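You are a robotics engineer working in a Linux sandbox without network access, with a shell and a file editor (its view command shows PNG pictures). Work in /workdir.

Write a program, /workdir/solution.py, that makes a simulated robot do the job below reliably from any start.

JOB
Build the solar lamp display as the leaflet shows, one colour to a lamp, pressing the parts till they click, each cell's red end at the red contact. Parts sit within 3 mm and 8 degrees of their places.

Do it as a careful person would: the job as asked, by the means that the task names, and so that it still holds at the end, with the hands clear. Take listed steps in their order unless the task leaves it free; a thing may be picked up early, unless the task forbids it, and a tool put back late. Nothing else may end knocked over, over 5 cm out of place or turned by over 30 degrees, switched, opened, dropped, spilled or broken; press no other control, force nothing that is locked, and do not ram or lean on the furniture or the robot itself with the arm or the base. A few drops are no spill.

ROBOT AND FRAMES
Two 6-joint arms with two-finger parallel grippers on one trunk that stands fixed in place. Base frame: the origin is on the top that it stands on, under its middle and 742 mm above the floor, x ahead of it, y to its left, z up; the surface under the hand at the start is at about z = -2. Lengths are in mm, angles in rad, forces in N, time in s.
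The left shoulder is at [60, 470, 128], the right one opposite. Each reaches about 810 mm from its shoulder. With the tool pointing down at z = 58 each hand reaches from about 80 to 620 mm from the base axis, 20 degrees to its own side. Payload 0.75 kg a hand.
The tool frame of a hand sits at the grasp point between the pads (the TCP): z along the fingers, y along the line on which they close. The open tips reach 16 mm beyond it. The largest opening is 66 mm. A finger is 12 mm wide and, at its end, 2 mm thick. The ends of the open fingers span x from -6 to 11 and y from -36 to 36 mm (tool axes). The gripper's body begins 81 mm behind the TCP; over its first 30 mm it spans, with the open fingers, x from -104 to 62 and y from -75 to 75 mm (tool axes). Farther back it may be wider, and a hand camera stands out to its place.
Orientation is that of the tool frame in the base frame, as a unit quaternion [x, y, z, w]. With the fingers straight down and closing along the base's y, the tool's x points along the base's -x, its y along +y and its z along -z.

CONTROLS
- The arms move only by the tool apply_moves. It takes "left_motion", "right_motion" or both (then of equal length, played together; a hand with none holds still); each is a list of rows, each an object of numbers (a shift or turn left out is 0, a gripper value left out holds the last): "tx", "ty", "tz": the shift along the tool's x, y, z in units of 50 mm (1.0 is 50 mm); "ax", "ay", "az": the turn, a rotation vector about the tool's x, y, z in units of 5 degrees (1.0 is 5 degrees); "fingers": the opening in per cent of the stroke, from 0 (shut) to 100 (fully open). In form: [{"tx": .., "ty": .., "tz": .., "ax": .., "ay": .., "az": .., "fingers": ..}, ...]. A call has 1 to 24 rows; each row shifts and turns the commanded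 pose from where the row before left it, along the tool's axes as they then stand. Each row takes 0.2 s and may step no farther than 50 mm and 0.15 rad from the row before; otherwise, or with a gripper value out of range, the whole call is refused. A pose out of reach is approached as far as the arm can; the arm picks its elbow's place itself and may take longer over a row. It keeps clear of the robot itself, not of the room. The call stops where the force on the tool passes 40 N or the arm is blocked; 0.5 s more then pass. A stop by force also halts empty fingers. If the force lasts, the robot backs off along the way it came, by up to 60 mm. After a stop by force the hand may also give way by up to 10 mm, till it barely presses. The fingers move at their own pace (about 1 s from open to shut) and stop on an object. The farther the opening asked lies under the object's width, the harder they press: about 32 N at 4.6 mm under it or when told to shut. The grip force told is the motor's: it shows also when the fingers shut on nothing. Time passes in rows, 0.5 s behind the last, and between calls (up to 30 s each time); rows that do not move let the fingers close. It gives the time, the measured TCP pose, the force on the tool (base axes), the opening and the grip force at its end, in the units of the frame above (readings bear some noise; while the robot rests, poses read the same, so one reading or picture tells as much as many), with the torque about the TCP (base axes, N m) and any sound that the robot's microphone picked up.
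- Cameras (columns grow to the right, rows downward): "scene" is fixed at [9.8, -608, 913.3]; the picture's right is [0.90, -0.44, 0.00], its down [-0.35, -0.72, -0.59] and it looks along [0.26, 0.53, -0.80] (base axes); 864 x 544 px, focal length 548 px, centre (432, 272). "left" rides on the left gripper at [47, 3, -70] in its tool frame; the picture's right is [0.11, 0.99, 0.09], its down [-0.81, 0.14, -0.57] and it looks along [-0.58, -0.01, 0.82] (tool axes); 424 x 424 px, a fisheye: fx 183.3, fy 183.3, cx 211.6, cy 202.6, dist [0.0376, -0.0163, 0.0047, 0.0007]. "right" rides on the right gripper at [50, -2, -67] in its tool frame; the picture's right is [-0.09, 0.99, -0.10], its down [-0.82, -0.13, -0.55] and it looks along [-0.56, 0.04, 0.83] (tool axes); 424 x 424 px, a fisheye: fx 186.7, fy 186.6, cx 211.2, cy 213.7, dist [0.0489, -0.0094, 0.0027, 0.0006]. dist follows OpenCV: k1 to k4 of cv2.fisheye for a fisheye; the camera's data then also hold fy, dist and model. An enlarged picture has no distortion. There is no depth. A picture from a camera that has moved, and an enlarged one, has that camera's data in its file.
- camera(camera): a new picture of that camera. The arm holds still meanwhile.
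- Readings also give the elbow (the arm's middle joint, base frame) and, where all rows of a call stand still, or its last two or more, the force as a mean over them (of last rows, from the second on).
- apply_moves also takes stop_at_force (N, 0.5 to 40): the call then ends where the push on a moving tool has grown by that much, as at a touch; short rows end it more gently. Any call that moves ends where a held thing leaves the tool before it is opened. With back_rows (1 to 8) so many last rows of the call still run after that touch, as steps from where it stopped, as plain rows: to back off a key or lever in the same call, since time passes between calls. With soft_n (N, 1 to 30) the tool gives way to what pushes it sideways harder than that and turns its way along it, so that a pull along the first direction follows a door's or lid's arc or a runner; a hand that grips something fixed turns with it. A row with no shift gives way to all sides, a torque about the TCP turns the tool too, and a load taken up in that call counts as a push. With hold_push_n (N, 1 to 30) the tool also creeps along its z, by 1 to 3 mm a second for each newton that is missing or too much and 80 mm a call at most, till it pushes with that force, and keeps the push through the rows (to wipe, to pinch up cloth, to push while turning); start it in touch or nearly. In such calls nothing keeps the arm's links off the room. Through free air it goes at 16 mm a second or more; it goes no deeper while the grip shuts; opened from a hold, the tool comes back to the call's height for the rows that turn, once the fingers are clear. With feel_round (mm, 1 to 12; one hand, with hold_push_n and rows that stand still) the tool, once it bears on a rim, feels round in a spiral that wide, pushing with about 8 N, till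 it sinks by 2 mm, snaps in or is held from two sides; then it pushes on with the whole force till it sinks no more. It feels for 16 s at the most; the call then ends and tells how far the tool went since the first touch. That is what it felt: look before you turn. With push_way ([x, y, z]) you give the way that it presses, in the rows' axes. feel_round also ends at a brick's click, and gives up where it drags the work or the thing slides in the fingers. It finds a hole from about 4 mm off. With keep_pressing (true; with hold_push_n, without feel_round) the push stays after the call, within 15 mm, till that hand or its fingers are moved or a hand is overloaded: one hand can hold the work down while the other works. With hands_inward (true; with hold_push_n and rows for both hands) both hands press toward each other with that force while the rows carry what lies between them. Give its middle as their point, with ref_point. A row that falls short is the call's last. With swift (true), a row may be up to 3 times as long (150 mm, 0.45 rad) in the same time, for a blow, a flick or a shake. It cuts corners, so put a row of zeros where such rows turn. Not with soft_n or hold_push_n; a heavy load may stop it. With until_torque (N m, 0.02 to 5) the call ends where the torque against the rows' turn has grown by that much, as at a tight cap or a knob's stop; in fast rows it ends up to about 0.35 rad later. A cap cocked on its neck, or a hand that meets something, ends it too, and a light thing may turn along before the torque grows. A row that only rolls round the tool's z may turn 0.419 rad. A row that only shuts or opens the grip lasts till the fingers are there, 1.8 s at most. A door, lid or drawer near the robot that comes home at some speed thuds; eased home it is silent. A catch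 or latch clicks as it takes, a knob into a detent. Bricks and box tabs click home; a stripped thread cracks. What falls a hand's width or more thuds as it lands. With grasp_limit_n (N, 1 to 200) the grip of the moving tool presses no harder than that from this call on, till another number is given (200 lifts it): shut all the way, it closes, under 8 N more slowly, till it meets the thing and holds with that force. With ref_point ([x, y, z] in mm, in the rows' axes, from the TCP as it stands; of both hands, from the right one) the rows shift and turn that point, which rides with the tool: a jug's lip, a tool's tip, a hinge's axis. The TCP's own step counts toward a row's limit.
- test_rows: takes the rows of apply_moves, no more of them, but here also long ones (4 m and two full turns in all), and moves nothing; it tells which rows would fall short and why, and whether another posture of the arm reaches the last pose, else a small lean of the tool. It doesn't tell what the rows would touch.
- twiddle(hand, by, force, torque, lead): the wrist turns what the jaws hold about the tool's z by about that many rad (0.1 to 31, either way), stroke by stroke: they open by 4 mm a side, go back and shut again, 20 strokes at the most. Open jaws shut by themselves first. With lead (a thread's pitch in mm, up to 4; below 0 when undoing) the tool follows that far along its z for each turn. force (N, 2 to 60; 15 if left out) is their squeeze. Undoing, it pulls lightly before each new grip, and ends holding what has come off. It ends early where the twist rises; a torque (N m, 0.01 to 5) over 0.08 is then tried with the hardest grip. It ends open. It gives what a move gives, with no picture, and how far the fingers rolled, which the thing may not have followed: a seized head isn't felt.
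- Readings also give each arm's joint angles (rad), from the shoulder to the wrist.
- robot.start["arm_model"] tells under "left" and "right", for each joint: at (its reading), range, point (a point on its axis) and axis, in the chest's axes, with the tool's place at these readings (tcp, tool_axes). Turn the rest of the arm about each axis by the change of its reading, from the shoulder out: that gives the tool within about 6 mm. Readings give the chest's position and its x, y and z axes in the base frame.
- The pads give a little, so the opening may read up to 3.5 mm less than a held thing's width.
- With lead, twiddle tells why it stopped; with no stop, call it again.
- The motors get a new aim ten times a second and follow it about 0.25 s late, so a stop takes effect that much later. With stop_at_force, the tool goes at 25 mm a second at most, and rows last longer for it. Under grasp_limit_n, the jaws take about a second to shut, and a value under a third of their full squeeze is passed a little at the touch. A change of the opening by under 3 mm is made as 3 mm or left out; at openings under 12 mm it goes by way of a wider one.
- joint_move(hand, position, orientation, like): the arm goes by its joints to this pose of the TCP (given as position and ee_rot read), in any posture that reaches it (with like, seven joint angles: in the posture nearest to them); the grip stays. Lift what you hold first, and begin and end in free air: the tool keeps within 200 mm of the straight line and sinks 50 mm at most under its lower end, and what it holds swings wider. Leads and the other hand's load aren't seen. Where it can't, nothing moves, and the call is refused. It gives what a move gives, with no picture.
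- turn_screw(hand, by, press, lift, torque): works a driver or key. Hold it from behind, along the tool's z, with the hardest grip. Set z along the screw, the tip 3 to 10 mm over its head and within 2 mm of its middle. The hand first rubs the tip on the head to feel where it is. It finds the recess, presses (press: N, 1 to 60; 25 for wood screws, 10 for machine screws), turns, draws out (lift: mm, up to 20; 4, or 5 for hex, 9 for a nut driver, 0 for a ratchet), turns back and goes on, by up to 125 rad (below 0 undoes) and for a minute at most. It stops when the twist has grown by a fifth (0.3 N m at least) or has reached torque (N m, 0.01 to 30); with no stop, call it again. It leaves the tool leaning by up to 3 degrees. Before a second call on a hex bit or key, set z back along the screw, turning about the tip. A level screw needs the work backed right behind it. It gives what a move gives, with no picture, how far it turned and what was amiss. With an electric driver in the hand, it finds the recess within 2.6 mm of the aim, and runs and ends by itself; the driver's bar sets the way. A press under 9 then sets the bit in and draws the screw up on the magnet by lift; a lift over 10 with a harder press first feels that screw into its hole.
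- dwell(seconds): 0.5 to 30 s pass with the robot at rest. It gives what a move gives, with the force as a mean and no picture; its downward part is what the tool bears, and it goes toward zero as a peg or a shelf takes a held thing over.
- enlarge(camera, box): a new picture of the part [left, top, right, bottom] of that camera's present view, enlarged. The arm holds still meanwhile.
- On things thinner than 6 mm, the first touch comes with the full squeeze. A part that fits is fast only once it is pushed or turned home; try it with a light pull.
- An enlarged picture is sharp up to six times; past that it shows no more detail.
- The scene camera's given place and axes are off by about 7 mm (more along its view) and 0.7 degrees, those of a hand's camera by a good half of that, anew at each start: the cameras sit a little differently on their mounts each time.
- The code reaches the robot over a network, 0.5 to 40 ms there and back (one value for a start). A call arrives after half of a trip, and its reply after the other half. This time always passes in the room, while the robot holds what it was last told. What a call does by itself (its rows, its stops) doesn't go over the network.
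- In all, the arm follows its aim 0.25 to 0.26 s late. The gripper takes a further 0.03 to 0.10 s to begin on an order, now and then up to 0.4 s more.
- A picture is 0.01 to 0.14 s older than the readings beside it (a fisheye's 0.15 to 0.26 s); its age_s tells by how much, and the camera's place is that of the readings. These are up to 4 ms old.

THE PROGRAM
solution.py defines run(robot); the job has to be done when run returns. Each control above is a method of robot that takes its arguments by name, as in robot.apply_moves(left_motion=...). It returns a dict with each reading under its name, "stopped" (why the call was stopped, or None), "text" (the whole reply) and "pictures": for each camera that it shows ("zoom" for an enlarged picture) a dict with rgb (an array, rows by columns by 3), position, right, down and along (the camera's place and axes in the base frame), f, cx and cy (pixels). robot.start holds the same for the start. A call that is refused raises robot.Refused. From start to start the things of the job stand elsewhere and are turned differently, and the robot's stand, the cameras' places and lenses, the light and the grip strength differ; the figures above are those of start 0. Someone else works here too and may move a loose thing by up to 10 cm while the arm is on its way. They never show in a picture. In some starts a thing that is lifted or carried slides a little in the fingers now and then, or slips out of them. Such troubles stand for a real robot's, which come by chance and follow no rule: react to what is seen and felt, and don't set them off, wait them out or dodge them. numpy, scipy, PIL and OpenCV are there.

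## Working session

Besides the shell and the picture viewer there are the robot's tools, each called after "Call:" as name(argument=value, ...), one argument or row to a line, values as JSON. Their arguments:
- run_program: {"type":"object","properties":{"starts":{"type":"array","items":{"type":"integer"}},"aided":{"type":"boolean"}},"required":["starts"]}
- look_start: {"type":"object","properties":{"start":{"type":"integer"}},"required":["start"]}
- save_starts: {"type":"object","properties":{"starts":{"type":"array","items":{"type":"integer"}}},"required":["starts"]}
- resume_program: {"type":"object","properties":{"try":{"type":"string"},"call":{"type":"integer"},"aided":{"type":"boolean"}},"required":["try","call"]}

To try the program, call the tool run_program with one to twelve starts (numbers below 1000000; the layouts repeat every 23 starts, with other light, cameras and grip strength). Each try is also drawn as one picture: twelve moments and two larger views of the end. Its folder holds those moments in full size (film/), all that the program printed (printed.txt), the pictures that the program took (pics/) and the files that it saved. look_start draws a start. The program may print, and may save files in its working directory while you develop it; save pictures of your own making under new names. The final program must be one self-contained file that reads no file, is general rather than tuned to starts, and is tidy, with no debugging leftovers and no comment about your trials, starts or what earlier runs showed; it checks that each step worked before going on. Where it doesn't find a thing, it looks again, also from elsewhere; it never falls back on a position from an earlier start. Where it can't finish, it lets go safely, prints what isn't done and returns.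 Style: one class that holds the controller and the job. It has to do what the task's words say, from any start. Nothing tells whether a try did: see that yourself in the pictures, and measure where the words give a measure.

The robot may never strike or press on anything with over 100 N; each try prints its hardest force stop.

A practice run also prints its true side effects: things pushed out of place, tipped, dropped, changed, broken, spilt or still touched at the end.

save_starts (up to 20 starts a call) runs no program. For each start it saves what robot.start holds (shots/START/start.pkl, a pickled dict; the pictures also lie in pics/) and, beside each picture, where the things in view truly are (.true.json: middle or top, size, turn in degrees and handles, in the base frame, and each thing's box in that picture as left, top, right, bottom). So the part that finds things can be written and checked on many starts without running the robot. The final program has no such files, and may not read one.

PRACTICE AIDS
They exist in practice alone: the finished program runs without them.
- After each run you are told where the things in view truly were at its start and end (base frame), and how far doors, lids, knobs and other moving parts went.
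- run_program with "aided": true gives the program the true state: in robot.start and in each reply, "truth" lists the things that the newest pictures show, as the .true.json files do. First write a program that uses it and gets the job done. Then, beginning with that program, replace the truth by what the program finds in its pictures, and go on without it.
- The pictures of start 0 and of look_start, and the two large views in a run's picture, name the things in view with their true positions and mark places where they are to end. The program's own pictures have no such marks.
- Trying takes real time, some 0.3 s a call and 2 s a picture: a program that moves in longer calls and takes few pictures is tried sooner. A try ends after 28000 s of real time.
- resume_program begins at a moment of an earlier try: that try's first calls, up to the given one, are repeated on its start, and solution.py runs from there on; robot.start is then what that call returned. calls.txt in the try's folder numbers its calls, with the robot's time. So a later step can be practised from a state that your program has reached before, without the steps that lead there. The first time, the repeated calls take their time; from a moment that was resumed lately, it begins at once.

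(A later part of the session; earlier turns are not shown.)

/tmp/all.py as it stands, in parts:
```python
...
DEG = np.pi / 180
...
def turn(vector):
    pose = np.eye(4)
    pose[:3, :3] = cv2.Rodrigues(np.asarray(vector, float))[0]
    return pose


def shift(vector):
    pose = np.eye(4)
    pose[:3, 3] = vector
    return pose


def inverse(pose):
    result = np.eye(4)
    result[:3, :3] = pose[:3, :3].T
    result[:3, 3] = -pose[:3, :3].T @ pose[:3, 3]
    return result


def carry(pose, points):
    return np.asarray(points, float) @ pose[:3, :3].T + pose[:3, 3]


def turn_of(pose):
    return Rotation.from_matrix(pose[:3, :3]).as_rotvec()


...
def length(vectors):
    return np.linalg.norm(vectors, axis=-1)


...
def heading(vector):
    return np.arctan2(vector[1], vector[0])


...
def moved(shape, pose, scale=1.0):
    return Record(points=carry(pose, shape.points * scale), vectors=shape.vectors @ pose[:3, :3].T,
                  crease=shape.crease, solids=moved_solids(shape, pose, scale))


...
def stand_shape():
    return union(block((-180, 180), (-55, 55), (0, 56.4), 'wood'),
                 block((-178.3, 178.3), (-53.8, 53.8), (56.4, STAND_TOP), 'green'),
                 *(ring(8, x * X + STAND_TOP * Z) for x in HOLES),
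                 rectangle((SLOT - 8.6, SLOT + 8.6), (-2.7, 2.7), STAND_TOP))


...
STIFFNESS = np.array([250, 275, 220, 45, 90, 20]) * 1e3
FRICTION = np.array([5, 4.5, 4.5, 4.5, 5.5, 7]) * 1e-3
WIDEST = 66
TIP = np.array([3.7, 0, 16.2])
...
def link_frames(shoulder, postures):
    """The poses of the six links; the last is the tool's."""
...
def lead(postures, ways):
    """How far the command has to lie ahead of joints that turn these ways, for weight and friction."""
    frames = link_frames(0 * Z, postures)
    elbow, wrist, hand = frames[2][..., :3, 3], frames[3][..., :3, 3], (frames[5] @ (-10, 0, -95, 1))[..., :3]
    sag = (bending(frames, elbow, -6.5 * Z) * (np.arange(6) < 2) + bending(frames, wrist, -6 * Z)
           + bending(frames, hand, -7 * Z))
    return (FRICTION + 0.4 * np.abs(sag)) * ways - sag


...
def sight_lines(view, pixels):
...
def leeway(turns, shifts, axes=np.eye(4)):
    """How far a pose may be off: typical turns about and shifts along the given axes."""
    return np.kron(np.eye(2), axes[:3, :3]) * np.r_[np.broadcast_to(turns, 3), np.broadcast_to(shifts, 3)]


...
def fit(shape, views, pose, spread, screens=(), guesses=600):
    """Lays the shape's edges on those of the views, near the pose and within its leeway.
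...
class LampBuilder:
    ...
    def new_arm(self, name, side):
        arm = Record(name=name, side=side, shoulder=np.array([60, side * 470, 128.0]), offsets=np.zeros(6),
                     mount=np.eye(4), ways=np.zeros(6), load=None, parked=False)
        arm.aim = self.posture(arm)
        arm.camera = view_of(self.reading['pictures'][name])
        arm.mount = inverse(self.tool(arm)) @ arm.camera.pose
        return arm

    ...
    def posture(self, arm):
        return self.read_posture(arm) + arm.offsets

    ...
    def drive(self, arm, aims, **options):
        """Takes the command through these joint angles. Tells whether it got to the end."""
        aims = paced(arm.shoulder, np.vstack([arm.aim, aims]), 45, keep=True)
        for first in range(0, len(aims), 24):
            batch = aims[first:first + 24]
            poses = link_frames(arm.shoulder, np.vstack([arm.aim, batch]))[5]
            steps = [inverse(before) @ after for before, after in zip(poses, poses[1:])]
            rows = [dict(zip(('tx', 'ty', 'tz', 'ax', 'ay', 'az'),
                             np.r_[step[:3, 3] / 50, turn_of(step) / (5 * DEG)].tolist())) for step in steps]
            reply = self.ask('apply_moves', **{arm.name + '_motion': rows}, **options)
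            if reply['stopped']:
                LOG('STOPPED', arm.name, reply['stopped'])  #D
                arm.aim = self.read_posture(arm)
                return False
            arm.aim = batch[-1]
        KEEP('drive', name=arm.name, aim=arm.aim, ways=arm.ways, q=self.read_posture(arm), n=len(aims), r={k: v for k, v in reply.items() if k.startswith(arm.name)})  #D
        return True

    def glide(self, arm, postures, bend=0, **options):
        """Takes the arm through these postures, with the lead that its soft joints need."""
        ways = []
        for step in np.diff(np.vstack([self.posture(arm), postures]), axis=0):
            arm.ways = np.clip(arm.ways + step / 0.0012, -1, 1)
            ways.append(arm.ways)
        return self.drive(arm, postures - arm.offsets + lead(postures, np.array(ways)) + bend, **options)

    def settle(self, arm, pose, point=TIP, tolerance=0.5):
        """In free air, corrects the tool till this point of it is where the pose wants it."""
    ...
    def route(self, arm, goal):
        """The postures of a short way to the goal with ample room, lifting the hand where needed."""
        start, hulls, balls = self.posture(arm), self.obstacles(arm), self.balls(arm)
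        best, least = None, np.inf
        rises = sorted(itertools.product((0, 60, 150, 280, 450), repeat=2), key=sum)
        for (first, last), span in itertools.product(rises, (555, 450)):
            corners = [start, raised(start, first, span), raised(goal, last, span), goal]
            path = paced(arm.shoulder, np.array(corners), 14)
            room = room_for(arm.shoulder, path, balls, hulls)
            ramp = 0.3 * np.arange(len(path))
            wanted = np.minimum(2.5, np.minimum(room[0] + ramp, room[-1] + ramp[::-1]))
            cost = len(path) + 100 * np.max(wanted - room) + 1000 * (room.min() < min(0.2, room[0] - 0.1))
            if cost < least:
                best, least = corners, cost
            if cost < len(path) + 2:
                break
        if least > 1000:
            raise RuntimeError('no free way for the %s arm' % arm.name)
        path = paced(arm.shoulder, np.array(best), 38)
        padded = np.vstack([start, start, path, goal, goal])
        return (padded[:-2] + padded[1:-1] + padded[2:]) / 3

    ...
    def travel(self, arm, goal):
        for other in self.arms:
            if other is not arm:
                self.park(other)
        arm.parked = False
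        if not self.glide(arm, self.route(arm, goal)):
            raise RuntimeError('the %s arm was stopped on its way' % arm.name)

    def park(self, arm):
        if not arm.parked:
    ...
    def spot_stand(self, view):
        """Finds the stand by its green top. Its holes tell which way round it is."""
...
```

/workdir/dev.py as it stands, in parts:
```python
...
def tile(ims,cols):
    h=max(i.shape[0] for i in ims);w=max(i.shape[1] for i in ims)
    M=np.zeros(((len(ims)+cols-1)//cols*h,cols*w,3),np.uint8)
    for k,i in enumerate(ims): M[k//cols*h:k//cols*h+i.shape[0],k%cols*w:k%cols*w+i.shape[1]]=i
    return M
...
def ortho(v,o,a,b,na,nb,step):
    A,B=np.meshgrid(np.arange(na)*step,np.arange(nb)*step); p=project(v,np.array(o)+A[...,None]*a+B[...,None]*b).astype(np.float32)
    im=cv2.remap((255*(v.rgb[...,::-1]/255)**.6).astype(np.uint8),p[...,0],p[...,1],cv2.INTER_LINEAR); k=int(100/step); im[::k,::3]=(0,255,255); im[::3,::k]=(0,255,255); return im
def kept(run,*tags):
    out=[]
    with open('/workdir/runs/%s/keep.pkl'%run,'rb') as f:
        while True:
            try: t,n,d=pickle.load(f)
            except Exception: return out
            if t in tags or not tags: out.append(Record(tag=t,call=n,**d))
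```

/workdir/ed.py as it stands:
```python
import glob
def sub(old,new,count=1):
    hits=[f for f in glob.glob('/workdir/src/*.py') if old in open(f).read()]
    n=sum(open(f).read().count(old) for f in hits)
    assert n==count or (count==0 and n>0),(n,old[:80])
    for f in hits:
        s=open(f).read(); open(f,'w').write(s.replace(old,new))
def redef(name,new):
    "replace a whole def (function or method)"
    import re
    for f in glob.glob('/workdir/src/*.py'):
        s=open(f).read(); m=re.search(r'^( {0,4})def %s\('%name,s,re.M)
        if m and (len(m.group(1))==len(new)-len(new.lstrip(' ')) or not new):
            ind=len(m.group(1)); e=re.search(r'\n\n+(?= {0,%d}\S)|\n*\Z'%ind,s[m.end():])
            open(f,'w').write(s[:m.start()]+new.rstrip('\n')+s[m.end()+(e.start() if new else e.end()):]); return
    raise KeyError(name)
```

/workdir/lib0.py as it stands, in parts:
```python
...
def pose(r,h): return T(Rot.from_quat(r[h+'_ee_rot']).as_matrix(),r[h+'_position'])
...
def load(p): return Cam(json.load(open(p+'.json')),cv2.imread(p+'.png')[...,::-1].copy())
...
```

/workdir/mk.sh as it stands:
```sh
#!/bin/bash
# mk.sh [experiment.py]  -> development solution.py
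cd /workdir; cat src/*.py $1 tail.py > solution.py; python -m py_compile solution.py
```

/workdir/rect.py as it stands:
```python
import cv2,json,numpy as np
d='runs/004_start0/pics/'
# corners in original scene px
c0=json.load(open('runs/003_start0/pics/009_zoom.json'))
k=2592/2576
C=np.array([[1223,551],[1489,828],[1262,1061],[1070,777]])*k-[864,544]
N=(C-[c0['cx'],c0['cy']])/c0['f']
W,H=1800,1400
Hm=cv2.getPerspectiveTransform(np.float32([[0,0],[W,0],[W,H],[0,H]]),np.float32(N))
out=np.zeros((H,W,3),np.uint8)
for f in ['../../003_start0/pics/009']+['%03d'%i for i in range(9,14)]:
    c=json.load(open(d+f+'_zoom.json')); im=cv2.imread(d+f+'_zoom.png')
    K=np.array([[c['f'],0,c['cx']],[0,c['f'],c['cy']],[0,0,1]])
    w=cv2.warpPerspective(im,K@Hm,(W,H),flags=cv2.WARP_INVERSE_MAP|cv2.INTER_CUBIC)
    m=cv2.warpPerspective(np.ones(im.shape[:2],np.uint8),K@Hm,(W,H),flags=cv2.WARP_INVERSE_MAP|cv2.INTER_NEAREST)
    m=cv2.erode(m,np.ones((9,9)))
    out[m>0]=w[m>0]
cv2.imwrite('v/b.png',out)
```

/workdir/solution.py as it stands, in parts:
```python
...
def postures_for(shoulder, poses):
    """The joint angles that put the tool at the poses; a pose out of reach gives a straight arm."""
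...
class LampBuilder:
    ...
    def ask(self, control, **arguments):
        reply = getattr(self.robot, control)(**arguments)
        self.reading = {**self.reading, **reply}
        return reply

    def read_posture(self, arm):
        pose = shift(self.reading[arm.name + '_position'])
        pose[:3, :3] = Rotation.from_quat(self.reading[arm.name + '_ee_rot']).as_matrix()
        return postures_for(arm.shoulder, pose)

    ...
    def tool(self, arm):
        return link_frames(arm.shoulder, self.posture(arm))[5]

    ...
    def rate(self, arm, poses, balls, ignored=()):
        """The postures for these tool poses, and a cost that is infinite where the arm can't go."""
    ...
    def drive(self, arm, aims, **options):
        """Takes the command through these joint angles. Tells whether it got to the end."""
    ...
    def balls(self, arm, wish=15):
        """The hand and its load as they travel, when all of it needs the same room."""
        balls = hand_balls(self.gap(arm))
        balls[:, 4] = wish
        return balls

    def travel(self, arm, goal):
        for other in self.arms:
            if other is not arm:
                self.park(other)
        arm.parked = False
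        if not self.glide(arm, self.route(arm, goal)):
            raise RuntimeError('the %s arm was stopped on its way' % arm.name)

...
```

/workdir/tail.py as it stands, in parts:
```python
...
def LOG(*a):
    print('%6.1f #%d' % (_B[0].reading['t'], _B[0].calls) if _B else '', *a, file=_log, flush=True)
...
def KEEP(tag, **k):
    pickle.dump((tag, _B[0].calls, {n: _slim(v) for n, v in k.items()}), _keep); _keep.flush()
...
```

```bash
cd /workdir; cat runs/012_start0/log.txt | sed 's/\.//g; s/  */ /g' | cut -d' ' -f4-
```

```text
trav aim [ 5 -9 -7 10 -8 6] q [ -2 -17 -8 7 -8 1] lag [ 7 8 1 3 -0 5] ik-q [-0 -0 -0 2 -1 -2]
dwell aim [ 5 -9 -7 10 -8 6] q [ -2 -17 -8 9 -8 1] lag [ 7 8 1 1 -0 5] ik-q [ 0 -0 -0 -0 -1 -2]
ramp aim [0 0 0 0 0 0] q [-7 -7 10 -2 0 -7] lag [ 7 7 -10 2 0 7] ik-q [ 1 -0 0 -1 -1 -1]
st aim [-3 -3 3 -3 -3 -3] q [-7 -5 8 -5 -3 -6] lag [ 4 2 -5 2 0 3] ik-q [ 1 -0 -0 -1 0 0]
st aim [-6 -6 6 -6 -6 -6] q [-7 -5 8 -5 -3 -6] lag [ 1 -1 -2 -1 -3 0] ik-q [ 1 -2 2 -0 -2 -0]
st aim [-9 -9 9 -9 -9 -9] q [-7 -5 8 -5 -5 -6] lag [-2 -4 1 -4 -4 -3] ik-q [ 1 -2 2 -2 -3 1]
st aim [-12 -12 12 -12 -12 -12] q [-9 -5 8 -7 -5 -9] lag [-3 -7 4 -5 -7 -3] ik-q [ 0 -0 -1 1 -1 -2]
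st aim [-15 -15 15 -15 -15 -15] q [ -9 -5 8 -14 -5 -13] lag [ -6 -10 7 -1 -10 -2] ik-q [-0 0 -1 -0 1 1]
st aim [-18 -18 18 -18 -18 -18] q [-14 -5 13 -14 -14 -14] lag [ -4 -13 5 -4 -4 -4] ik-q [ 1 -1 -0 -2 -1 1]
st aim [-21 -21 21 -21 -21 -21] q [-14 -7 17 -21 -19 -18] lag [ -7 -14 4 -0 -2 -3] ik-q [ 0 -1 1 -0 -1 1]
st aim [-24 -24 24 -24 -24 -24] q [-17 -7 17 -21 -19 -20] lag [ -7 -17 7 -3 -5 -4] ik-q [-0 -1 1 0 -1 -0]
st aim [-27 -27 27 -27 -27 -27] q [-17 -10 17 -28 -19 -23] lag [-10 -17 10 1 -8 -4] ik-q [ 0 -1 1 -0 -1 -1]
st aim [-24 -24 24 -24 -24 -24] q [-17 -12 22 -28 -22 -23] lag [ -7 -12 2 4 -2 -1] ik-q [-0 -0 -0 0 -2 -2]
st aim [-21 -21 21 -21 -21 -21] q [-17 -12 22 -26 -19 -20] lag [-4 -9 -1 5 -2 -1] ik-q [-0 -0 -1 -1 -1 -2]
st aim [-18 -18 18 -18 -18 -18] q [-17 -12 22 -22 -19 -14] lag [-1 -6 -4 4 1 -4] ik-q [-1 -0 -1 1 -0 -3]
st aim [-15 -15 15 -15 -15 -15] q [-17 -12 22 -21 -17 -13] lag [ 2 -3 -7 6 2 -2] ik-q [-1 0 -1 1 -0 -3]
st aim [-12 -12 12 -12 -12 -12] q [-17 -12 20 -17 -10 -13] lag [ 5 -0 -8 5 -2 1] ik-q [-0 -1 2 0 -2 -2]
st aim [-9 -9 9 -9 -9 -9] q [-12 -12 20 -17 -10 -11] lag [ 3 3 -11 8 1 2] ik-q [-1 -1 1 -0 -3 0]
st aim [-6 -6 6 -6 -6 -6] q [-12 -12 17 -5 -5 -7] lag [ 6 6 -11 -1 -1 1] ik-q [-0 1 -1 1 -0 -3]
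st aim [-3 -3 3 -3 -3 -3] q [-10 -9 11 -5 -3 -7] lag [ 7 6 -8 2 0 4] ik-q [-0 0 0 1 -1 -2]
st aim [0 0 0 0 0 0] q [-7 -7 8 -5 0 0] lag [ 7 7 -8 5 0 0] ik-q [ 1 -0 0 1 -1 -3]
jump aim [-15 -15 15 -15 -15 -15] q [ -9 -7 11 -9 -14 -11] lag [-6 -8 4 -6 -1 -4] ik-q [-0 0 1 0 1 -1]
jump aim [0 0 0 0 0 0] q [-7 -5 13 -3 -5 -6] lag [ 7 5 -13 3 5 6] ik-q [ 0 -1 -1 -1 1 1]
jump aim [-15 -15 15 -15 -15 -15] q [-10 -7 13 -9 -7 -13] lag [-5 -8 2 -6 -8 -2] ik-q [ 1 -0 1 -1 -2 1]
jump aim [0 0 0 0 0 0] q [-3 -5 10 -7 0 -2] lag [ 3 5 -10 7 0 2] ik-q [-1 -1 -0 1 -1 -2]
jump aim [-30 -30 30 -30 -30 -30] q [-24 -17 27 -29 -29 -23] lag [ -6 -13 3 -1 -1 -7] ik-q [ 0 -1 -1 -1 -0 -1]
jump aim [0 0 0 0 0 0] q [ -5 -10 15 -2 -3 -6] lag [ 5 10 -15 2 3 6] ik-q [ 0 -1 0 1 -1 -1]
jump aim [-30 -30 30 -30 -30 -30] q [-24 -16 24 -26 -22 -26] lag [ -6 -14 6 -4 -8 -4] ik-q [-1 2 -1 -1 0 -1]
jump aim [0 0 0 0 0 0] q [ -9 -14 18 0 -3 -13] lag [ 9 14 -18 0 3 13] ik-q [ 1 1 -0 -1 0 0]
slow aim [-30 -30 30 -30 -30 -30] q [-28 -19 29 -26 -29 -26] lag [ -2 -11 1 -4 -1 -4] ik-q [ 0 -0 -0 2 -1 -3]
slow aim [0 0 0 0 0 0] q [-5 -7 11 -3 -1 -4] lag [ 5 7 -11 3 1 4] ik-q [ 0 -1 2 -1 -4 -1]
slow aim [-30 -30 30 -30 -30 -30] q [-24 -16 24 -29 -28 -30] lag [ -6 -14 6 -1 -2 0] ik-q [-0 0 0 -0 1 -1]
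slow aim [0 0 0 0 0 0] q [-5 -5 6 -7 0 -6] lag [ 5 5 -6 7 0 6] ik-q [-1 -1 1 2 -1 -1]
back aim [0 0 0 0 0 0] q [ 7 -9 11 -3 2 -2] lag [ -7 9 -11 3 -2 2] ik-q [-0 0 -0 -1 0 1]
dwell aim [0 0 0 0 0 0] q [ 5 -9 11 -2 2 -2] lag [ -5 9 -11 2 -2 2] ik-q [ 1 1 -1 2 1 -1]
ramp aim [0 0 0 0 0 0] q [-5 -7 10 -7 0 -6] lag [ 5 7 -10 7 0 6] ik-q [ 1 -0 -0 1 -1 -1]
back aim [0 0 0 0 0 0] q [ 5 -7 11 -5 0 -9] lag [ -5 7 -11 5 0 9] ik-q [ 0 -0 0 0 -0 -2]
dwell aim [0 0 0 0 0 0] q [ 5 -7 11 -2 -3 -6] lag [ -5 7 -11 2 3 6] ik-q [ 1 -0 -1 -0 -1 -1]
ramp aim [0 0 0 0 0 0] q [-2 -3 3 -7 2 -2] lag [ 2 3 -3 7 -2 2] ik-q [-0 -1 1 -2 1 2]
back aim [0 0 0 0 0 0] q [ 7 -12 15 -3 -5 -6] lag [ -7 12 -15 3 5 6] ik-q [-1 -1 2 -1 -3 -1]
dwell aim [0 0 0 0 0 0] q [ 7 -10 15 -2 -5 -4] lag [ -7 10 -15 2 5 4] ik-q [-1 -1 -0 -0 -0 -2]
ramp aim [0 0 0 0 0 0] q [ -5 -10 11 -2 0 -6] lag [ 5 10 -11 2 0 6] ik-q [-0 -1 0 1 -0 -1]
grip aim [0 0 0 0 0 0] q [-5 -7 6 -2 6 0] lag [ 5 7 -6 2 -6 0] ik-q [ 1 -0 1 1 -1 -1]
ramp aim [0 0 0 0 0 0] q [ -3 -12 17 -3 -5 0] lag [ 3 12 -17 3 5 0] ik-q [-0 -1 -1 -1 1 -1]
grip aim [0 0 0 0 0 0] q [ -3 -12 15 -3 -8 0] lag [ 3 12 -15 3 8 0] ik-q [-0 -0 0 -0 -0 -1]
ramp aim [0 0 0 0 0 0] q [ -7 -14 18 0 -5 -6] lag [ 7 14 -18 0 5 6] ik-q [ 1 -0 2 -1 -2 -1]
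grip aim [0 0 0 0 0 0] q [-5 -9 10 -2 6 0] lag [ 5 9 -10 2 -6 0] ik-q [ 0 0 1 1 -2 -1]
ramp aim [0 0 0 0 0 0] q [ -2 -12 13 -9 0 -2] lag [ 2 12 -13 9 0 2] ik-q [-1 -0 -0 1 -0 -1]
grip aim [0 0 0 0 0 0] q [ -2 -10 13 -3 0 -2] lag [ 2 10 -13 3 0 2] ik-q [ 0 -1 1 -2 -2 1]
ramp aim [0 0 0 0 0 0] q [ -5 -14 18 -2 -3 -6] lag [ 5 14 -18 2 3 6] ik-q [ 1 -0 2 -2 -1 1]
pic ramp aim [0 0 0 0 0 0] q [-2 -9 10 -9 0 5] lag [ 2 9 -10 9 0 -5] ik-q [ 1 -1 0 -1 -1 0]
pic ramp aim [0 0 0 0 0 0] q [ -2 -10 13 -5 -5 0] lag [ 2 10 -13 5 5 0] ik-q [ 0 -3 3 -0 -4 -2]
real 47 cpu 0
```

```bash
cd /workdir; export OPENBLAS_NUM_THREADS=1; python - <<'E'
from dev import *
np.set_printoptions(precision=1)
D=kept('012_start0','drive'); A=np.array([-0.7,0.15,1.5,0.3,1.3,0.4]); F=lambda q:link_frames(0*Z,q)[5]
R=turn(0.7*Z)
for d in D:
    if np.allclose(d.aim,A): print(d.n,(R@(F(d.q)-F(A)))[:3,3],turn_of(R@F(d.q)@inverse(R@F(A)))*1e3,d.r['left_force'],d.r['left_moment'])
E
```

```text
5 [-2.2 -3.3 -0.6] [-4.9  0.2  1.2] [-7.6, 4.1, -2.5] [-0.14, -0.02, 0.05]
1 [-1.7 -3.5  0.2] [-4.3 -1.1 -3.5] [-7.0, 4.8, -3.6] [-0.09, -0.06, 0.09]
1 [-1.9 -3.7 -1.6] [-4.6  0.9 -3.2] [-4.8, 2.8, -3.1] [-0.17, 0.0, 0.06]
1 [-2.2 -3.  -1.1] [-7.1  2.3 -0.4] [-5.3, 3.9, -3.0] [-0.08, -0.04, 0.06]
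1 [-3.1 -2.4 -0.2] [-2.7 -1.5  1.1] [-6.4, 4.8, -2.3] [-0.07, 0.01, 0.09]
1 [-3.8 -3.4 -0.1] [-3.1 -1.9  3.9] [-6.4, 5.4, -3.3] [-0.09, 0.01, 0.05]
5 [-2.  -2.7 -0.9] [-4.7 -1.4 -0.7] [-6.6, 5.6, -3.1] [-0.12, -0.06, 0.07]
5 [-1.4 -3.6 -0.1] [-6.7 -2.   0.7] [-6.1, 4.5, -3.1] [-0.15, -0.02, 0.08]
27 [-3.7  2.2  0. ] [-4.2  3.3  9. ] [-6.7, 4.7, -3.1] [-0.12, -0.06, 0.05]
5 [-2.3 -3.1 -0.5] [-7.2 -0.   2. ] [-7.1, 4.9, -2.9] [-0.12, -0.04, 0.05]
27 [-3.1  1.5 -0.7] [-6.6  0.1 15.6] [-5.0, 4.4, -2.9] [-0.08, 0.05, 0.1]
5 [-1.6 -2.6  0. ] [-9.1  2.  -0.7] [-7.0, 5.6, -3.0] [-0.15, 0.01, 0.06]
27 [-3.4  1.7 -0.1] [-5.5 -5.1 10.5] [-6.6, 4.5, -4.1] [-0.13, -0.06, 0.12]
5 [-2.9 -2.5  0.7] [-2.7 -1.5  1.1] [-6.8, 5.0, -2.3] [-0.16, -0.03, 0.03]
5 [-3.3 -2.3  0.1] [-4.3 -1.1 -3.5] [-6.8, 3.8, -3.6] [-0.1, -0.02, 0.06]
5 [-3.6 -2.9 -0.3] [-2.1 -3.1 -1.8] [-7.2, 4.7, -3.0] [-0.18, -0.01, 0.07]
5 [-3.5 -2.7  0.5] [-8.9 -0.3  0.7] [-7.1, 4.6, -2.6] [-0.12, -0.02, 0.02]
5 [-4.4 -2.6 -0.6] [-4.9  0.5 -0.5] [-6.6, 4.6, -2.2] [-0.14, -0.03, 0.07]
5 [-2.6 -2.   0.3] [-8.5  0.8 -5.3] [-7.0, 5.2, -3.5] [-0.14, 0.0, 0.05]
5 [-2.5 -2.   0.1] [-5.8 -5.6 -2.6] [-6.8, 4.6, -3.2] [-0.14, 0.01, 0.06]
```

```bash
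cd /workdir; export OPENBLAS_NUM_THREADS=1
cat > x2.py <<'E'
def exp(b):
    rng=np.random.default_rng(1)
    for arm in b.arms:
        b.travel(arm,np.array([-0.5*arm.side,0.1,1.5,0.1,1.3,0.2]))
        P=b.tool(arm); b.ask('joint_move',hand=arm.name,position=P[:3,3].tolist(),orientation=Rotation.from_matrix(P[:3,:3]).as_quat().tolist()); old=arm.aim; arm.aim=postures_for(arm.shoulder,P)
        n=0
        while n<9:
            A=rng.uniform([-1.3,-.4,.5,-.9,.5,-2],[-.2,.9,2.2,.9,1.9,2])*(arm.side,1,1,1,1,1)
            P=link_frames(arm.shoulder,A)[5]
            if P[2,3]>300 or b.rate(arm,P[None],b.balls(arm,50))[1][0]>.8: continue
            n+=1; b.travel(arm,A); w=rng.choice([-1,1],6)
            for s in (1,-1):
                b.drive(arm,np.linspace(A-.04*s*w,A,5)); KEEP('lag',name=arm.name,aim=A,q=b.read_posture(arm),w=s*w)
E
./mk.sh x2.py
```

```text
(no output)
```

Call:
run_program(
  starts=[2,3],
  aided=true,
)

```text
start 2: the program ran to its end; ended at 146 s after 60 calls; force stops 0; side effects: none; picture: runs/013_start2/film.png
truly, at the start (base frame, mm): lamp display stand middle [339.0, -58.0, 27.0], turned -83.0 degrees; price sign middle [378.0, 186.0, 53.0], turned 9.0 degrees; black lamp spike middle [442.0, 409.0, 6.0], turned 24.0 degrees; black lamp tube middle [411.0, 251.0, 58.0], turned -173.0 degrees; black lamp lens middle [419.0, -528.0, 27.0], turned 62.0 degrees; black lamp head middle [676.0, -425.0, 12.0], turned 13.0 degrees; rechargeable cell middle [191.0, 356.0, 3.0], turned 32.0 degrees; black lamp lid middle [515.0, -6.0, 8.0], turned -23.0 degrees; white lamp spike middle [446.0, 57.0, 7.0], turned -94.0 degrees; white lamp tube middle [500.0, 160.0, 8.0], turned 61.0 degrees; white lamp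 lens middle [545.0, -187.0, 27.0], turned 151.0 degrees; white lamp head middle [346.0, -342.0, 12.0], turned 1.0 degrees; rechargeable cell middle [252.0, 315.0, 12.0], turned 94.0 degrees; white lamp lid middle [482.0, -412.0, 8.0], turned -91.0 degrees; orange lamp spike middle [195.0, 303.0, 6.0], turned 3.0 degrees; orange lamp tube middle [260.0, 243.0, 16.0], turned -149.0 degrees
truly, at the end (base frame, mm): lamp display stand middle [339.0, -58.0, 27.0], turned -83.0 degrees; price sign middle [378.0, 186.0, 53.0], turned 9.0 degrees; black lamp spike middle [442.0, 409.0, 6.0], turned 24.0 degrees; black lamp tube middle [411.0, 251.0, 58.0], turned -173.0 degrees; black lamp lens middle [419.0, -528.0, 27.0], turned 62.0 degrees; black lamp head middle [676.0, -425.0, 12.0], turned 13.0 degrees; rechargeable cell middle [191.0, 356.0, 3.0], turned 32.0 degrees; black lamp lid middle [515.0, -6.0, 8.0], turned -23.0 degrees; white lamp spike middle [446.0, 57.0, 7.0], turned -94.0 degrees; white lamp tube middle [500.0, 160.0, 8.0], turned 61.0 degrees; white lamp lens middle [545.0, -187.0, 27.0], turned 151.0 degrees; white lamp head middle [346.0, -342.0, 12.0], turned 1.0 degrees; rechargeable cell middle [252.0, 315.0, 12.0], turned 94.0 degrees; white lamp lid middle [482.0, -412.0, 8.0], turned -91.0 degrees; orange lamp spike middle [195.0, 303.0, 6.0], turned 3.0 degrees; orange lamp tube middle [260.0, 243.0, 16.0], turned -149.0 degrees

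start 3: the program ran to its end; ended at 145 s after 60 calls; force stops 0; side effects: none; picture: runs/013_start3/film.png
truly, at the start (base frame, mm): lamp display stand middle [315.0, -35.0, 21.0], turned -27.0 degrees; price sign middle [393.0, 154.0, 44.0], turned 4.0 degrees; black lamp spike middle [222.0, 291.0, 2.0], turned 83.0 degrees; black lamp tube middle [431.0, 210.0, 48.0], turned -44.0 degrees; black lamp lens middle [391.0, -277.0, 21.0], turned -154.0 degrees; black lamp head middle [451.0, -344.0, 7.0], turned 149.0 degrees; rechargeable cell middle [250.0, 356.0, -1.0], turned -92.0 degrees; black lamp lid middle [247.0, -539.0, 4.0], turned 73.0 degrees; white lamp spike middle [519.0, 136.0, 2.0], turned 111.0 degrees; white lamp tube middle [536.0, 251.0, 3.0], turned 21.0 degrees; white lamp lens middle [214.0, -330.0, 21.0], turned -16.0 degrees; white lamp head middle [177.0, -636.0, 7.0], turned 99.0 degrees; rechargeable cell middle [313.0, 291.0, 7.0], turned 146.0 degrees; white lamp lid middle [138.0, -354.0, 4.0], turned 94.0 degrees; orange lamp spike middle [181.0, 136.0, 2.0], turned -156.0 degrees; orange lamp tube middle [230.0, 197.0, 3.0], turned 85.0 degrees
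truly, at the end (base frame, mm): lamp display stand middle [315.0, -35.0, 21.0], turned -27.0 degrees; price sign middle [393.0, 154.0, 44.0], turned 4.0 degrees; black lamp spike middle [222.0, 291.0, 2.0], turned 83.0 degrees; black lamp tube middle [431.0, 210.0, 48.0], turned -44.0 degrees; black lamp lens middle [391.0, -277.0, 21.0], turned -154.0 degrees; black lamp head middle [451.0, -344.0, 7.0], turned 149.0 degrees; rechargeable cell middle [250.0, 356.0, -1.0], turned -92.0 degrees; black lamp lid middle [247.0, -539.0, 4.0], turned 73.0 degrees; white lamp spike middle [519.0, 136.0, 2.0], turned 111.0 degrees; white lamp tube middle [536.0, 251.0, 3.0], turned 21.0 degrees; white lamp lens middle [214.0, -330.0, 21.0], turned -16.0 degrees; white lamp head middle [177.0, -636.0, 7.0], turned 99.0 degrees; rechargeable cell middle [313.0, 291.0, 7.0], turned 146.0 degrees; white lamp lid middle [138.0, -354.0, 4.0], turned 94.0 degrees; orange lamp spike middle [181.0, 136.0, 2.0], turned -156.0 degrees; orange lamp tube middle [230.0, 197.0, 3.0], turned 85.0 degrees
```

```bash
cd /workdir; export OPENBLAS_NUM_THREADS=1; cat runs/013_start*/log.txt | cut -c1-200; python - <<'E'
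from dev import *
np.set_printoptions(precision=1)
for run in('013_start2','013_start3'):
  for h in('left','right'):
    D=[d for d in kept(run,'lag') if d.name==h]
    if not D: continue
    C=np.array([(2*a.aim-a.q-b.q)/2 for a,b in zip(D[::2],D[1::2])])*1e3; B=np.array([(b.q-a.q)/2*a.w for a,b in zip(D[::2],D[1::2])])*1e3; S=np.array([lead(a.aim,0) for a in D[::2]])*1e3
    print(run,h,'band',B.mean(0),'sd',B.std(0),'centre',C.mean(0),'model',S.mean(0),'sd',(C-S*.7).std(0))
    print('   slopes centre',[np.polyfit(S[:,j],C[:,j],1).round(2).tolist() for j in (1,2,3,4)],'band',[np.polyfit(abs(S[:,j]),B[:,j],1).round(2).tolist() for j in (1,2,3,4)])
E
```

```text
 145.8 #60 real 68 cpu 1
 145.2 #60 real 68 cpu 1
013_start2 left band [5.6 9.  8.5 4.4 2.2 6.1] sd [1.7 2.1 2.8 2.6 1.9 2.9] centre [  1.8 -13.  -10.2  -2.   -1.2   1.6] model [  0.  -16.8 -18.4  -1.3  -1.5  -0.3] sd [1.7 1.  1.9 2.8 2.1 2.4]
   slopes centre [[0.75, -0.47], [0.7, 2.7], [0.41, -1.45], [0.9, 0.12]] band [[0.28, 4.25], [0.31, 2.84], [-0.31, 6.71], [0.12, 1.91]]
013_start2 right band [6.7 9.4 7.3 2.3 2.6 3.9] sd [1.  2.2 3.3 2.2 3.6 2.7] centre [ -0.9 -11.3  -9.2  -0.4  -1.   -1.4] model [  0.  -16.4 -18.2   1.6  -1.1   0.6] sd [2.1 1.9 2.5 4.1 1.4 4.4]
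   slopes centre [[0.98, 4.81], [-0.01, -9.42], [0.48, -1.19], [0.95, 0.04]] band [[0.49, 1.31], [-1.46, 33.87], [0.37, -0.4], [1.05, 0.78]]
013_start3 left band [6.8 9.3 9.2 3.6 3.2 6.4] sd [1.4 1.8 3.1 1.1 1.5 2.3] centre [  1.8 -11.9 -11.7  -1.8  -1.1   3.5] model [  0.  -16.8 -18.4  -1.3  -1.5  -0.3] sd [1.7 2.2 2.2 4.  2.6 4. ]
   slopes centre [[0.95, 4.07], [0.79, 2.84], [0.46, -1.21], [0.55, -0.25]] band [[-0.06, 10.3], [0.81, -5.62], [0.02, 3.51], [0.21, 2.72]]
013_start3 right band [5.5 8.7 9.5 2.6 2.8 6.4] sd [1.9 1.6 3.  1.6 3.1 2.3] centre [ -0.6 -11.4 -12.2   0.2   1.1   0.1] model [  0.  -16.4 -18.2   1.6  -1.1   0.6] sd [1.7 1.6 3.3 2.2 3.7 2.5]
   slopes centre [[1.05, 5.73], [-1.83, -45.53], [0.54, -0.66], [2.01, 3.32]] band [[0.21, 5.32], [0.42, 1.94], [0.13, 1.63], [0.36, 2.16]]
```

```bash
cd /workdir; export OPENBLAS_NUM_THREADS=1; python - <<'E'
from ed import *
sub("FRICTION = np.array([5, 4.5, 4.5, 4.5, 5.5, 7]) * 1e-3","FRICTION = np.array([6, 4.6, 4.4, 2.8, 2.5, 5.5]) * 1e-3")
sub("-6.5 * Z","-10 * Z"); sub("wrist, -6 * Z","wrist, -3.3 * Z"); sub("hand, -7 * Z","hand, -4.7 * Z")
sub("arm.aim = self.posture(arm)\n","arm.aim = self.posture(arm) + lead(self.posture(arm), 0)\n")
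sub("mount=np.eye(4), ways=np.zeros(6), load=None","load=None")
sub("ways=arm.ways, ","")
redef('glide','''    def glide(self, arm, postures, bend=0, **options):
        """Takes the arm on from the first posture, with the lead that its soft joints need."""
        ways = np.clip((postures - postures[np.maximum(np.arange(len(postures)) - 4, 0)]) / 0.003, -1, 1)
        return self.drive(arm, (postures - arm.offsets + lead(postures, ways))[1:] + bend, **options)

    def rebase(self, arm, goal, share):
        """At rest in free air, puts a share of what the arm misses of its goal down to the command."""
        arm.aim = arm.aim + share * (self.posture(arm) - goal)
''')
redef('settle','''    def settle(self, arm, pose, point=TIP, tolerance=0.8):
        """Brings the tool down to the pose, always by the same short way, till this point of it is true."""
        goal, above = postures_for(arm.shoulder, np.array([pose, shift(4 * Z) @ pose]))
        back = np.copysign(np.maximum(np.abs(above - goal), 0.006), above - goal)
        for share in (1, 0.7, 0.5, 0.5, 0.5):
            if not self.glide(arm, np.array([self.posture(arm)] + [goal + back * k for k in (1, 1, 0.6, 0.2, 0)])):
                raise RuntimeError('the %s hand met something' % arm.name)
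            self.rebase(arm, goal, share)
            KEEP('settle', k=share, miss=carry(self.tool(arm), point) - carry(pose, point))  #D
            if length((carry(self.tool(arm), point) - carry(pose, point)) * (1, 1, 0.5)) < tolerance:
                break
''')
sub("""            raise RuntimeError('the %s arm was stopped on its way' % arm.name)
""","""            raise RuntimeError('the %s arm was stopped on its way' % arm.name)
        self.rebase(arm, goal, 0.5)
""")
sub("padded = np.vstack([start, start, path, goal, goal])","padded = np.vstack([start, start, start, path, goal, goal])")
E
cat > c1.py <<'E'
from dev import *
TR={'0':(273,41,-2,-91,374/360),'1':(288,-109,-1.5,124,None)}
def sightings(run):
    out=[]
    for h in('left','right'):
        b=LampBuilder.__new__(LampBuilder); b.table=-5; b.scale=1.0
        for k in [k for k in kept(run,'cal') if k.name==h]:
            v=k.view
            if not [o for o in out if o.name==h]: f=b.spot_stand(v); e=v.pose[:3,3]; s=(e[2]+4)/(e[2]-f.pose[2,3]); P=f.pose.copy(); P[:3,3]=e+(P[:3,3]-e)*s; P=shift(P[:3,3])@turn(Z*heading(P[:,0])); sh=moved(stand_shape(),np.eye(4),s)
            f=fit(sh,[v],P,leeway(2.5*DEG,12),guesses=4000); k.f=f; k.s=s; out.append(k)
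    return out
for run in sys.argv[1:]:
    S=sightings(run); print(run,np.array([k.f.score for k in S]))
    for name,use in [('off',[1,0,0,0,0]),('off+mount',[1,1,0,0,0]),('+comp',[1,1,1,0,0]),('+play',[1,1,0,1,0]),('+dir',[1,1,0,0,1]),('comp+play',[1,1,1,1,0])]:
        def res(x,full=True):
            W=shift(x[:3]*50+S[0].f.pose[:3,3]*(1,1,0))@turn(Z*(heading(S[0].f.pose[:,0])+x[3]*.1)); s=1+x[4]*.1; r=[]
            for k in S:
                i=int(k.name=='right'); p=x[5+30*i:35+30*i].reshape(5,6)*np.array(use)[:,None]; g=-lead(k.q,0)
                q=k.q+p[0]*2*DEG+p[2]*g*2+p[3]*np.tanh(g*STIFFNESS/30)*.01+p[4]*k.ways*.01
                T=link_frames(np.array([60,470-940*i,128.]),q)[5]; C=T@shift(p[1,3:]*1)@turn(p[1,:3]*.4*DEG)@k.mount
                R=inverse(k.view.pose)@k.f.pose; R[:3,3]*=s/k.s
                E=inverse(T)@W@inverse(C@R)@T; r.append(np.r_[turn_of(E)/DEG*3,E[:3,3]])
            return np.r_[np.ravel(r),x] if full else (np.array(r),W,s)
        o=least_squares(res,np.zeros(65),loss='soft_l1',max_nfev=7); r,W,s=res(o.x,False); print('%10s'%name,r.std(0)/[3,3,3,1,1,1],W[:3,3],round(heading(W[:,0])/DEG,1),round(s,3),round(o.cost))
        if name in('comp+play',): print(np.hstack([o.x[5:35].reshape(5,6),o.x[35:].reshape(5,6)])[:4])
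E
time python c1.py 011_start0 011_start1 | grep -v ^stand; python -c "
import json;print([ (json.load(open('shots/%d/pics/000_scene.true.json'%s))['things'][0]['size'][0],json.load(open('shots/%d/pics/000_scene.true.json'%s))['things'][0]['foot_top_z'][0]) for s in range(12)])"
```

```text
011_start0 [0.66 0.68 0.71 0.68 0.69 0.75 0.78 0.66 0.72 0.73 0.72 0.74 0.75 0.74 0.73 0.79 0.81 0.62]
       off [0.46 0.56 0.45 3.46 1.89 3.11] [279.13  40.1   -6.88] -90.6 1.041 118
 off+mount [0.46 0.56 0.44 3.46 1.78 3.11] [279.44  39.94  -6.8 ] -90.6 1.041 114
     +comp [0.43 0.56 0.43 3.51 1.76 2.96] [279.75  39.04  -6.57] -90.7 1.041 112
     +play [0.44 0.55 0.41 3.52 1.79 3.12] [279.32  39.41  -6.93] -90.6 1.042 112
      +dir [0.51 0.55 0.42 3.56 1.4  3.01] [280.38  40.45  -6.47] -90.6 1.041 107
 comp+play [0.42 0.54 0.41 3.56 1.76 2.97] [279.84  38.77  -6.8 ] -90.7 1.042 111
[[ 0.19  0.46 -0.18 -0.32 -0.31 -0.86 -0.13  0.48 -0.37 -0.29 -0.74  0.59]
 [ 0.25 -0.04 -0.17  0.02 -0.13  0.18  0.14  0.29  0.11 -0.34  0.13 -0.32]
 [-0.   -0.13 -0.23 -0.07  0.06 -0.09 -0.   -0.06 -0.2   0.29  0.2   0.  ]
 [ 0.    0.13 -0.05 -0.05  0.16 -0.29  0.    0.14 -0.1   0.18  0.16 -0.01]]
011_start1 [0.73 0.75 0.79 0.73 0.66 0.69 0.77 0.78 0.67 0.64 0.73 0.68 0.67 0.7  0.68 0.7  0.68 0.56]
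       off [0.91 1.01 1.87 5.02 4.35 3.39] [ 293.44 -106.7    -9.21] 122.9 0.941 246
 off+mount [0.9  1.01 1.86 5.02 4.34 3.39] [ 293.45 -106.71   -9.21] 122.9 0.941 246
     +comp [0.91 1.   1.89 4.96 4.42 3.48] [ 293.07 -106.5    -9.66] 122.9 0.943 251
     +play [0.9  1.01 1.87 5.01 4.35 3.4 ] [ 293.41 -106.72   -9.26] 122.9 0.941 246
      +dir [0.91 1.03 1.67 5.17 4.07 2.91] [ 294.85 -108.39   -9.37] 123.2 0.934 233
 comp+play [0.91 1.   1.89 4.96 4.42 3.49] [ 293.02 -106.52   -9.68] 122.9 0.943 251
[[-0.01  0.03 -0.02 -0.08 -0.05 -0.1  -0.15 -0.01 -0.02 -0.06  0.01  0.11]
 [-0.   -0.   -0.02  0.01 -0.   -0.01 -0.01  0.    0.02  0.   -0.   -0.01]
 [-0.    0.06 -0.02  0.03 -0.   -0.    0.   -0.01 -0.01  0.01  0.   -0.  ]
 [ 0.    0.01 -0.01  0.03 -0.01 -0.   -0.   -0.   -0.    0.02  0.01 -0.  ]]
[(374.0, -2.0), (335.0, -1.0), (387.0, -4.0), (346.0, -7.0), (363.0, -4.0), (355.0, -7.0), (365.0, -3.0), (363.0, -5.0), (378.0, -10.0), (347.0, 0.0), (333.0, -2.0), (355.0, -7.0)]
real	1m19.282s
user	1m17.899s
sys	0m0.995s
```

```bash
cd /workdir; export OPENBLAS_NUM_THREADS=1; python - <<'E'
from dev import *
np.set_printoptions(precision=3)
K=kept('011_start0','tile'); C={k.name:k.view for k in kept('011_start0','cal')}
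for k in K[:5]:
    c=C[k.name]; c.pose=np.eye(4); l,t,r,b=k.view.box; g=np.array(list(itertools.product(np.linspace(l,r,5),np.linspace(t,b,5)))); d=sight_lines(c,g-.5); n=d[:,:2]/d[:,2:]
    print(n.min(0),n.max(0),'got',(-.5-k.view.centre)/k.view.focal,(423.5-k.view.centre)/k.view.focal)
ims=[]
for run in('011_start0','011_start1'):
  for k in kept(run,'tile')[1::6]+kept(run,'leaf'):
    o={'011_start0':(522,190,-2),'011_start1':(605,190,-2)}[run]; u=np.array([157,0,245])/291
    ims.append(ortho(k.view,np.array(o)+320*u+20*Y,-Y,-u,640,470,.75))
cv2.imwrite('v/a.png',tile(ims,3))
E
python rect.py; python -c "
import cv2; cv2.imwrite('v/b.png',cv2.resize(cv2.imread('v/b.png'),(1224,873),interpolation=cv2.INTER_AREA))"
```

```text
[-0.611 -1.411] [ 0.8   -0.012] got [-0.61  -1.415] [ 0.8   -0.005]
[-0.462 -1.435] [ 0.912 -0.008] got [-0.488 -1.433] [ 0.939 -0.007]
[-0.747 -1.941] [1.156 0.012] got [-0.745 -2.142] [2.145 0.748]
[-0.548 -1.408] [ 0.854 -0.001] got [-0.549 -1.406] [ 0.856 -0.001]
[-0.723 -2.06 ] [ 1.251 -0.003] got [-0.721 -2.143] [2.145 0.723]
```

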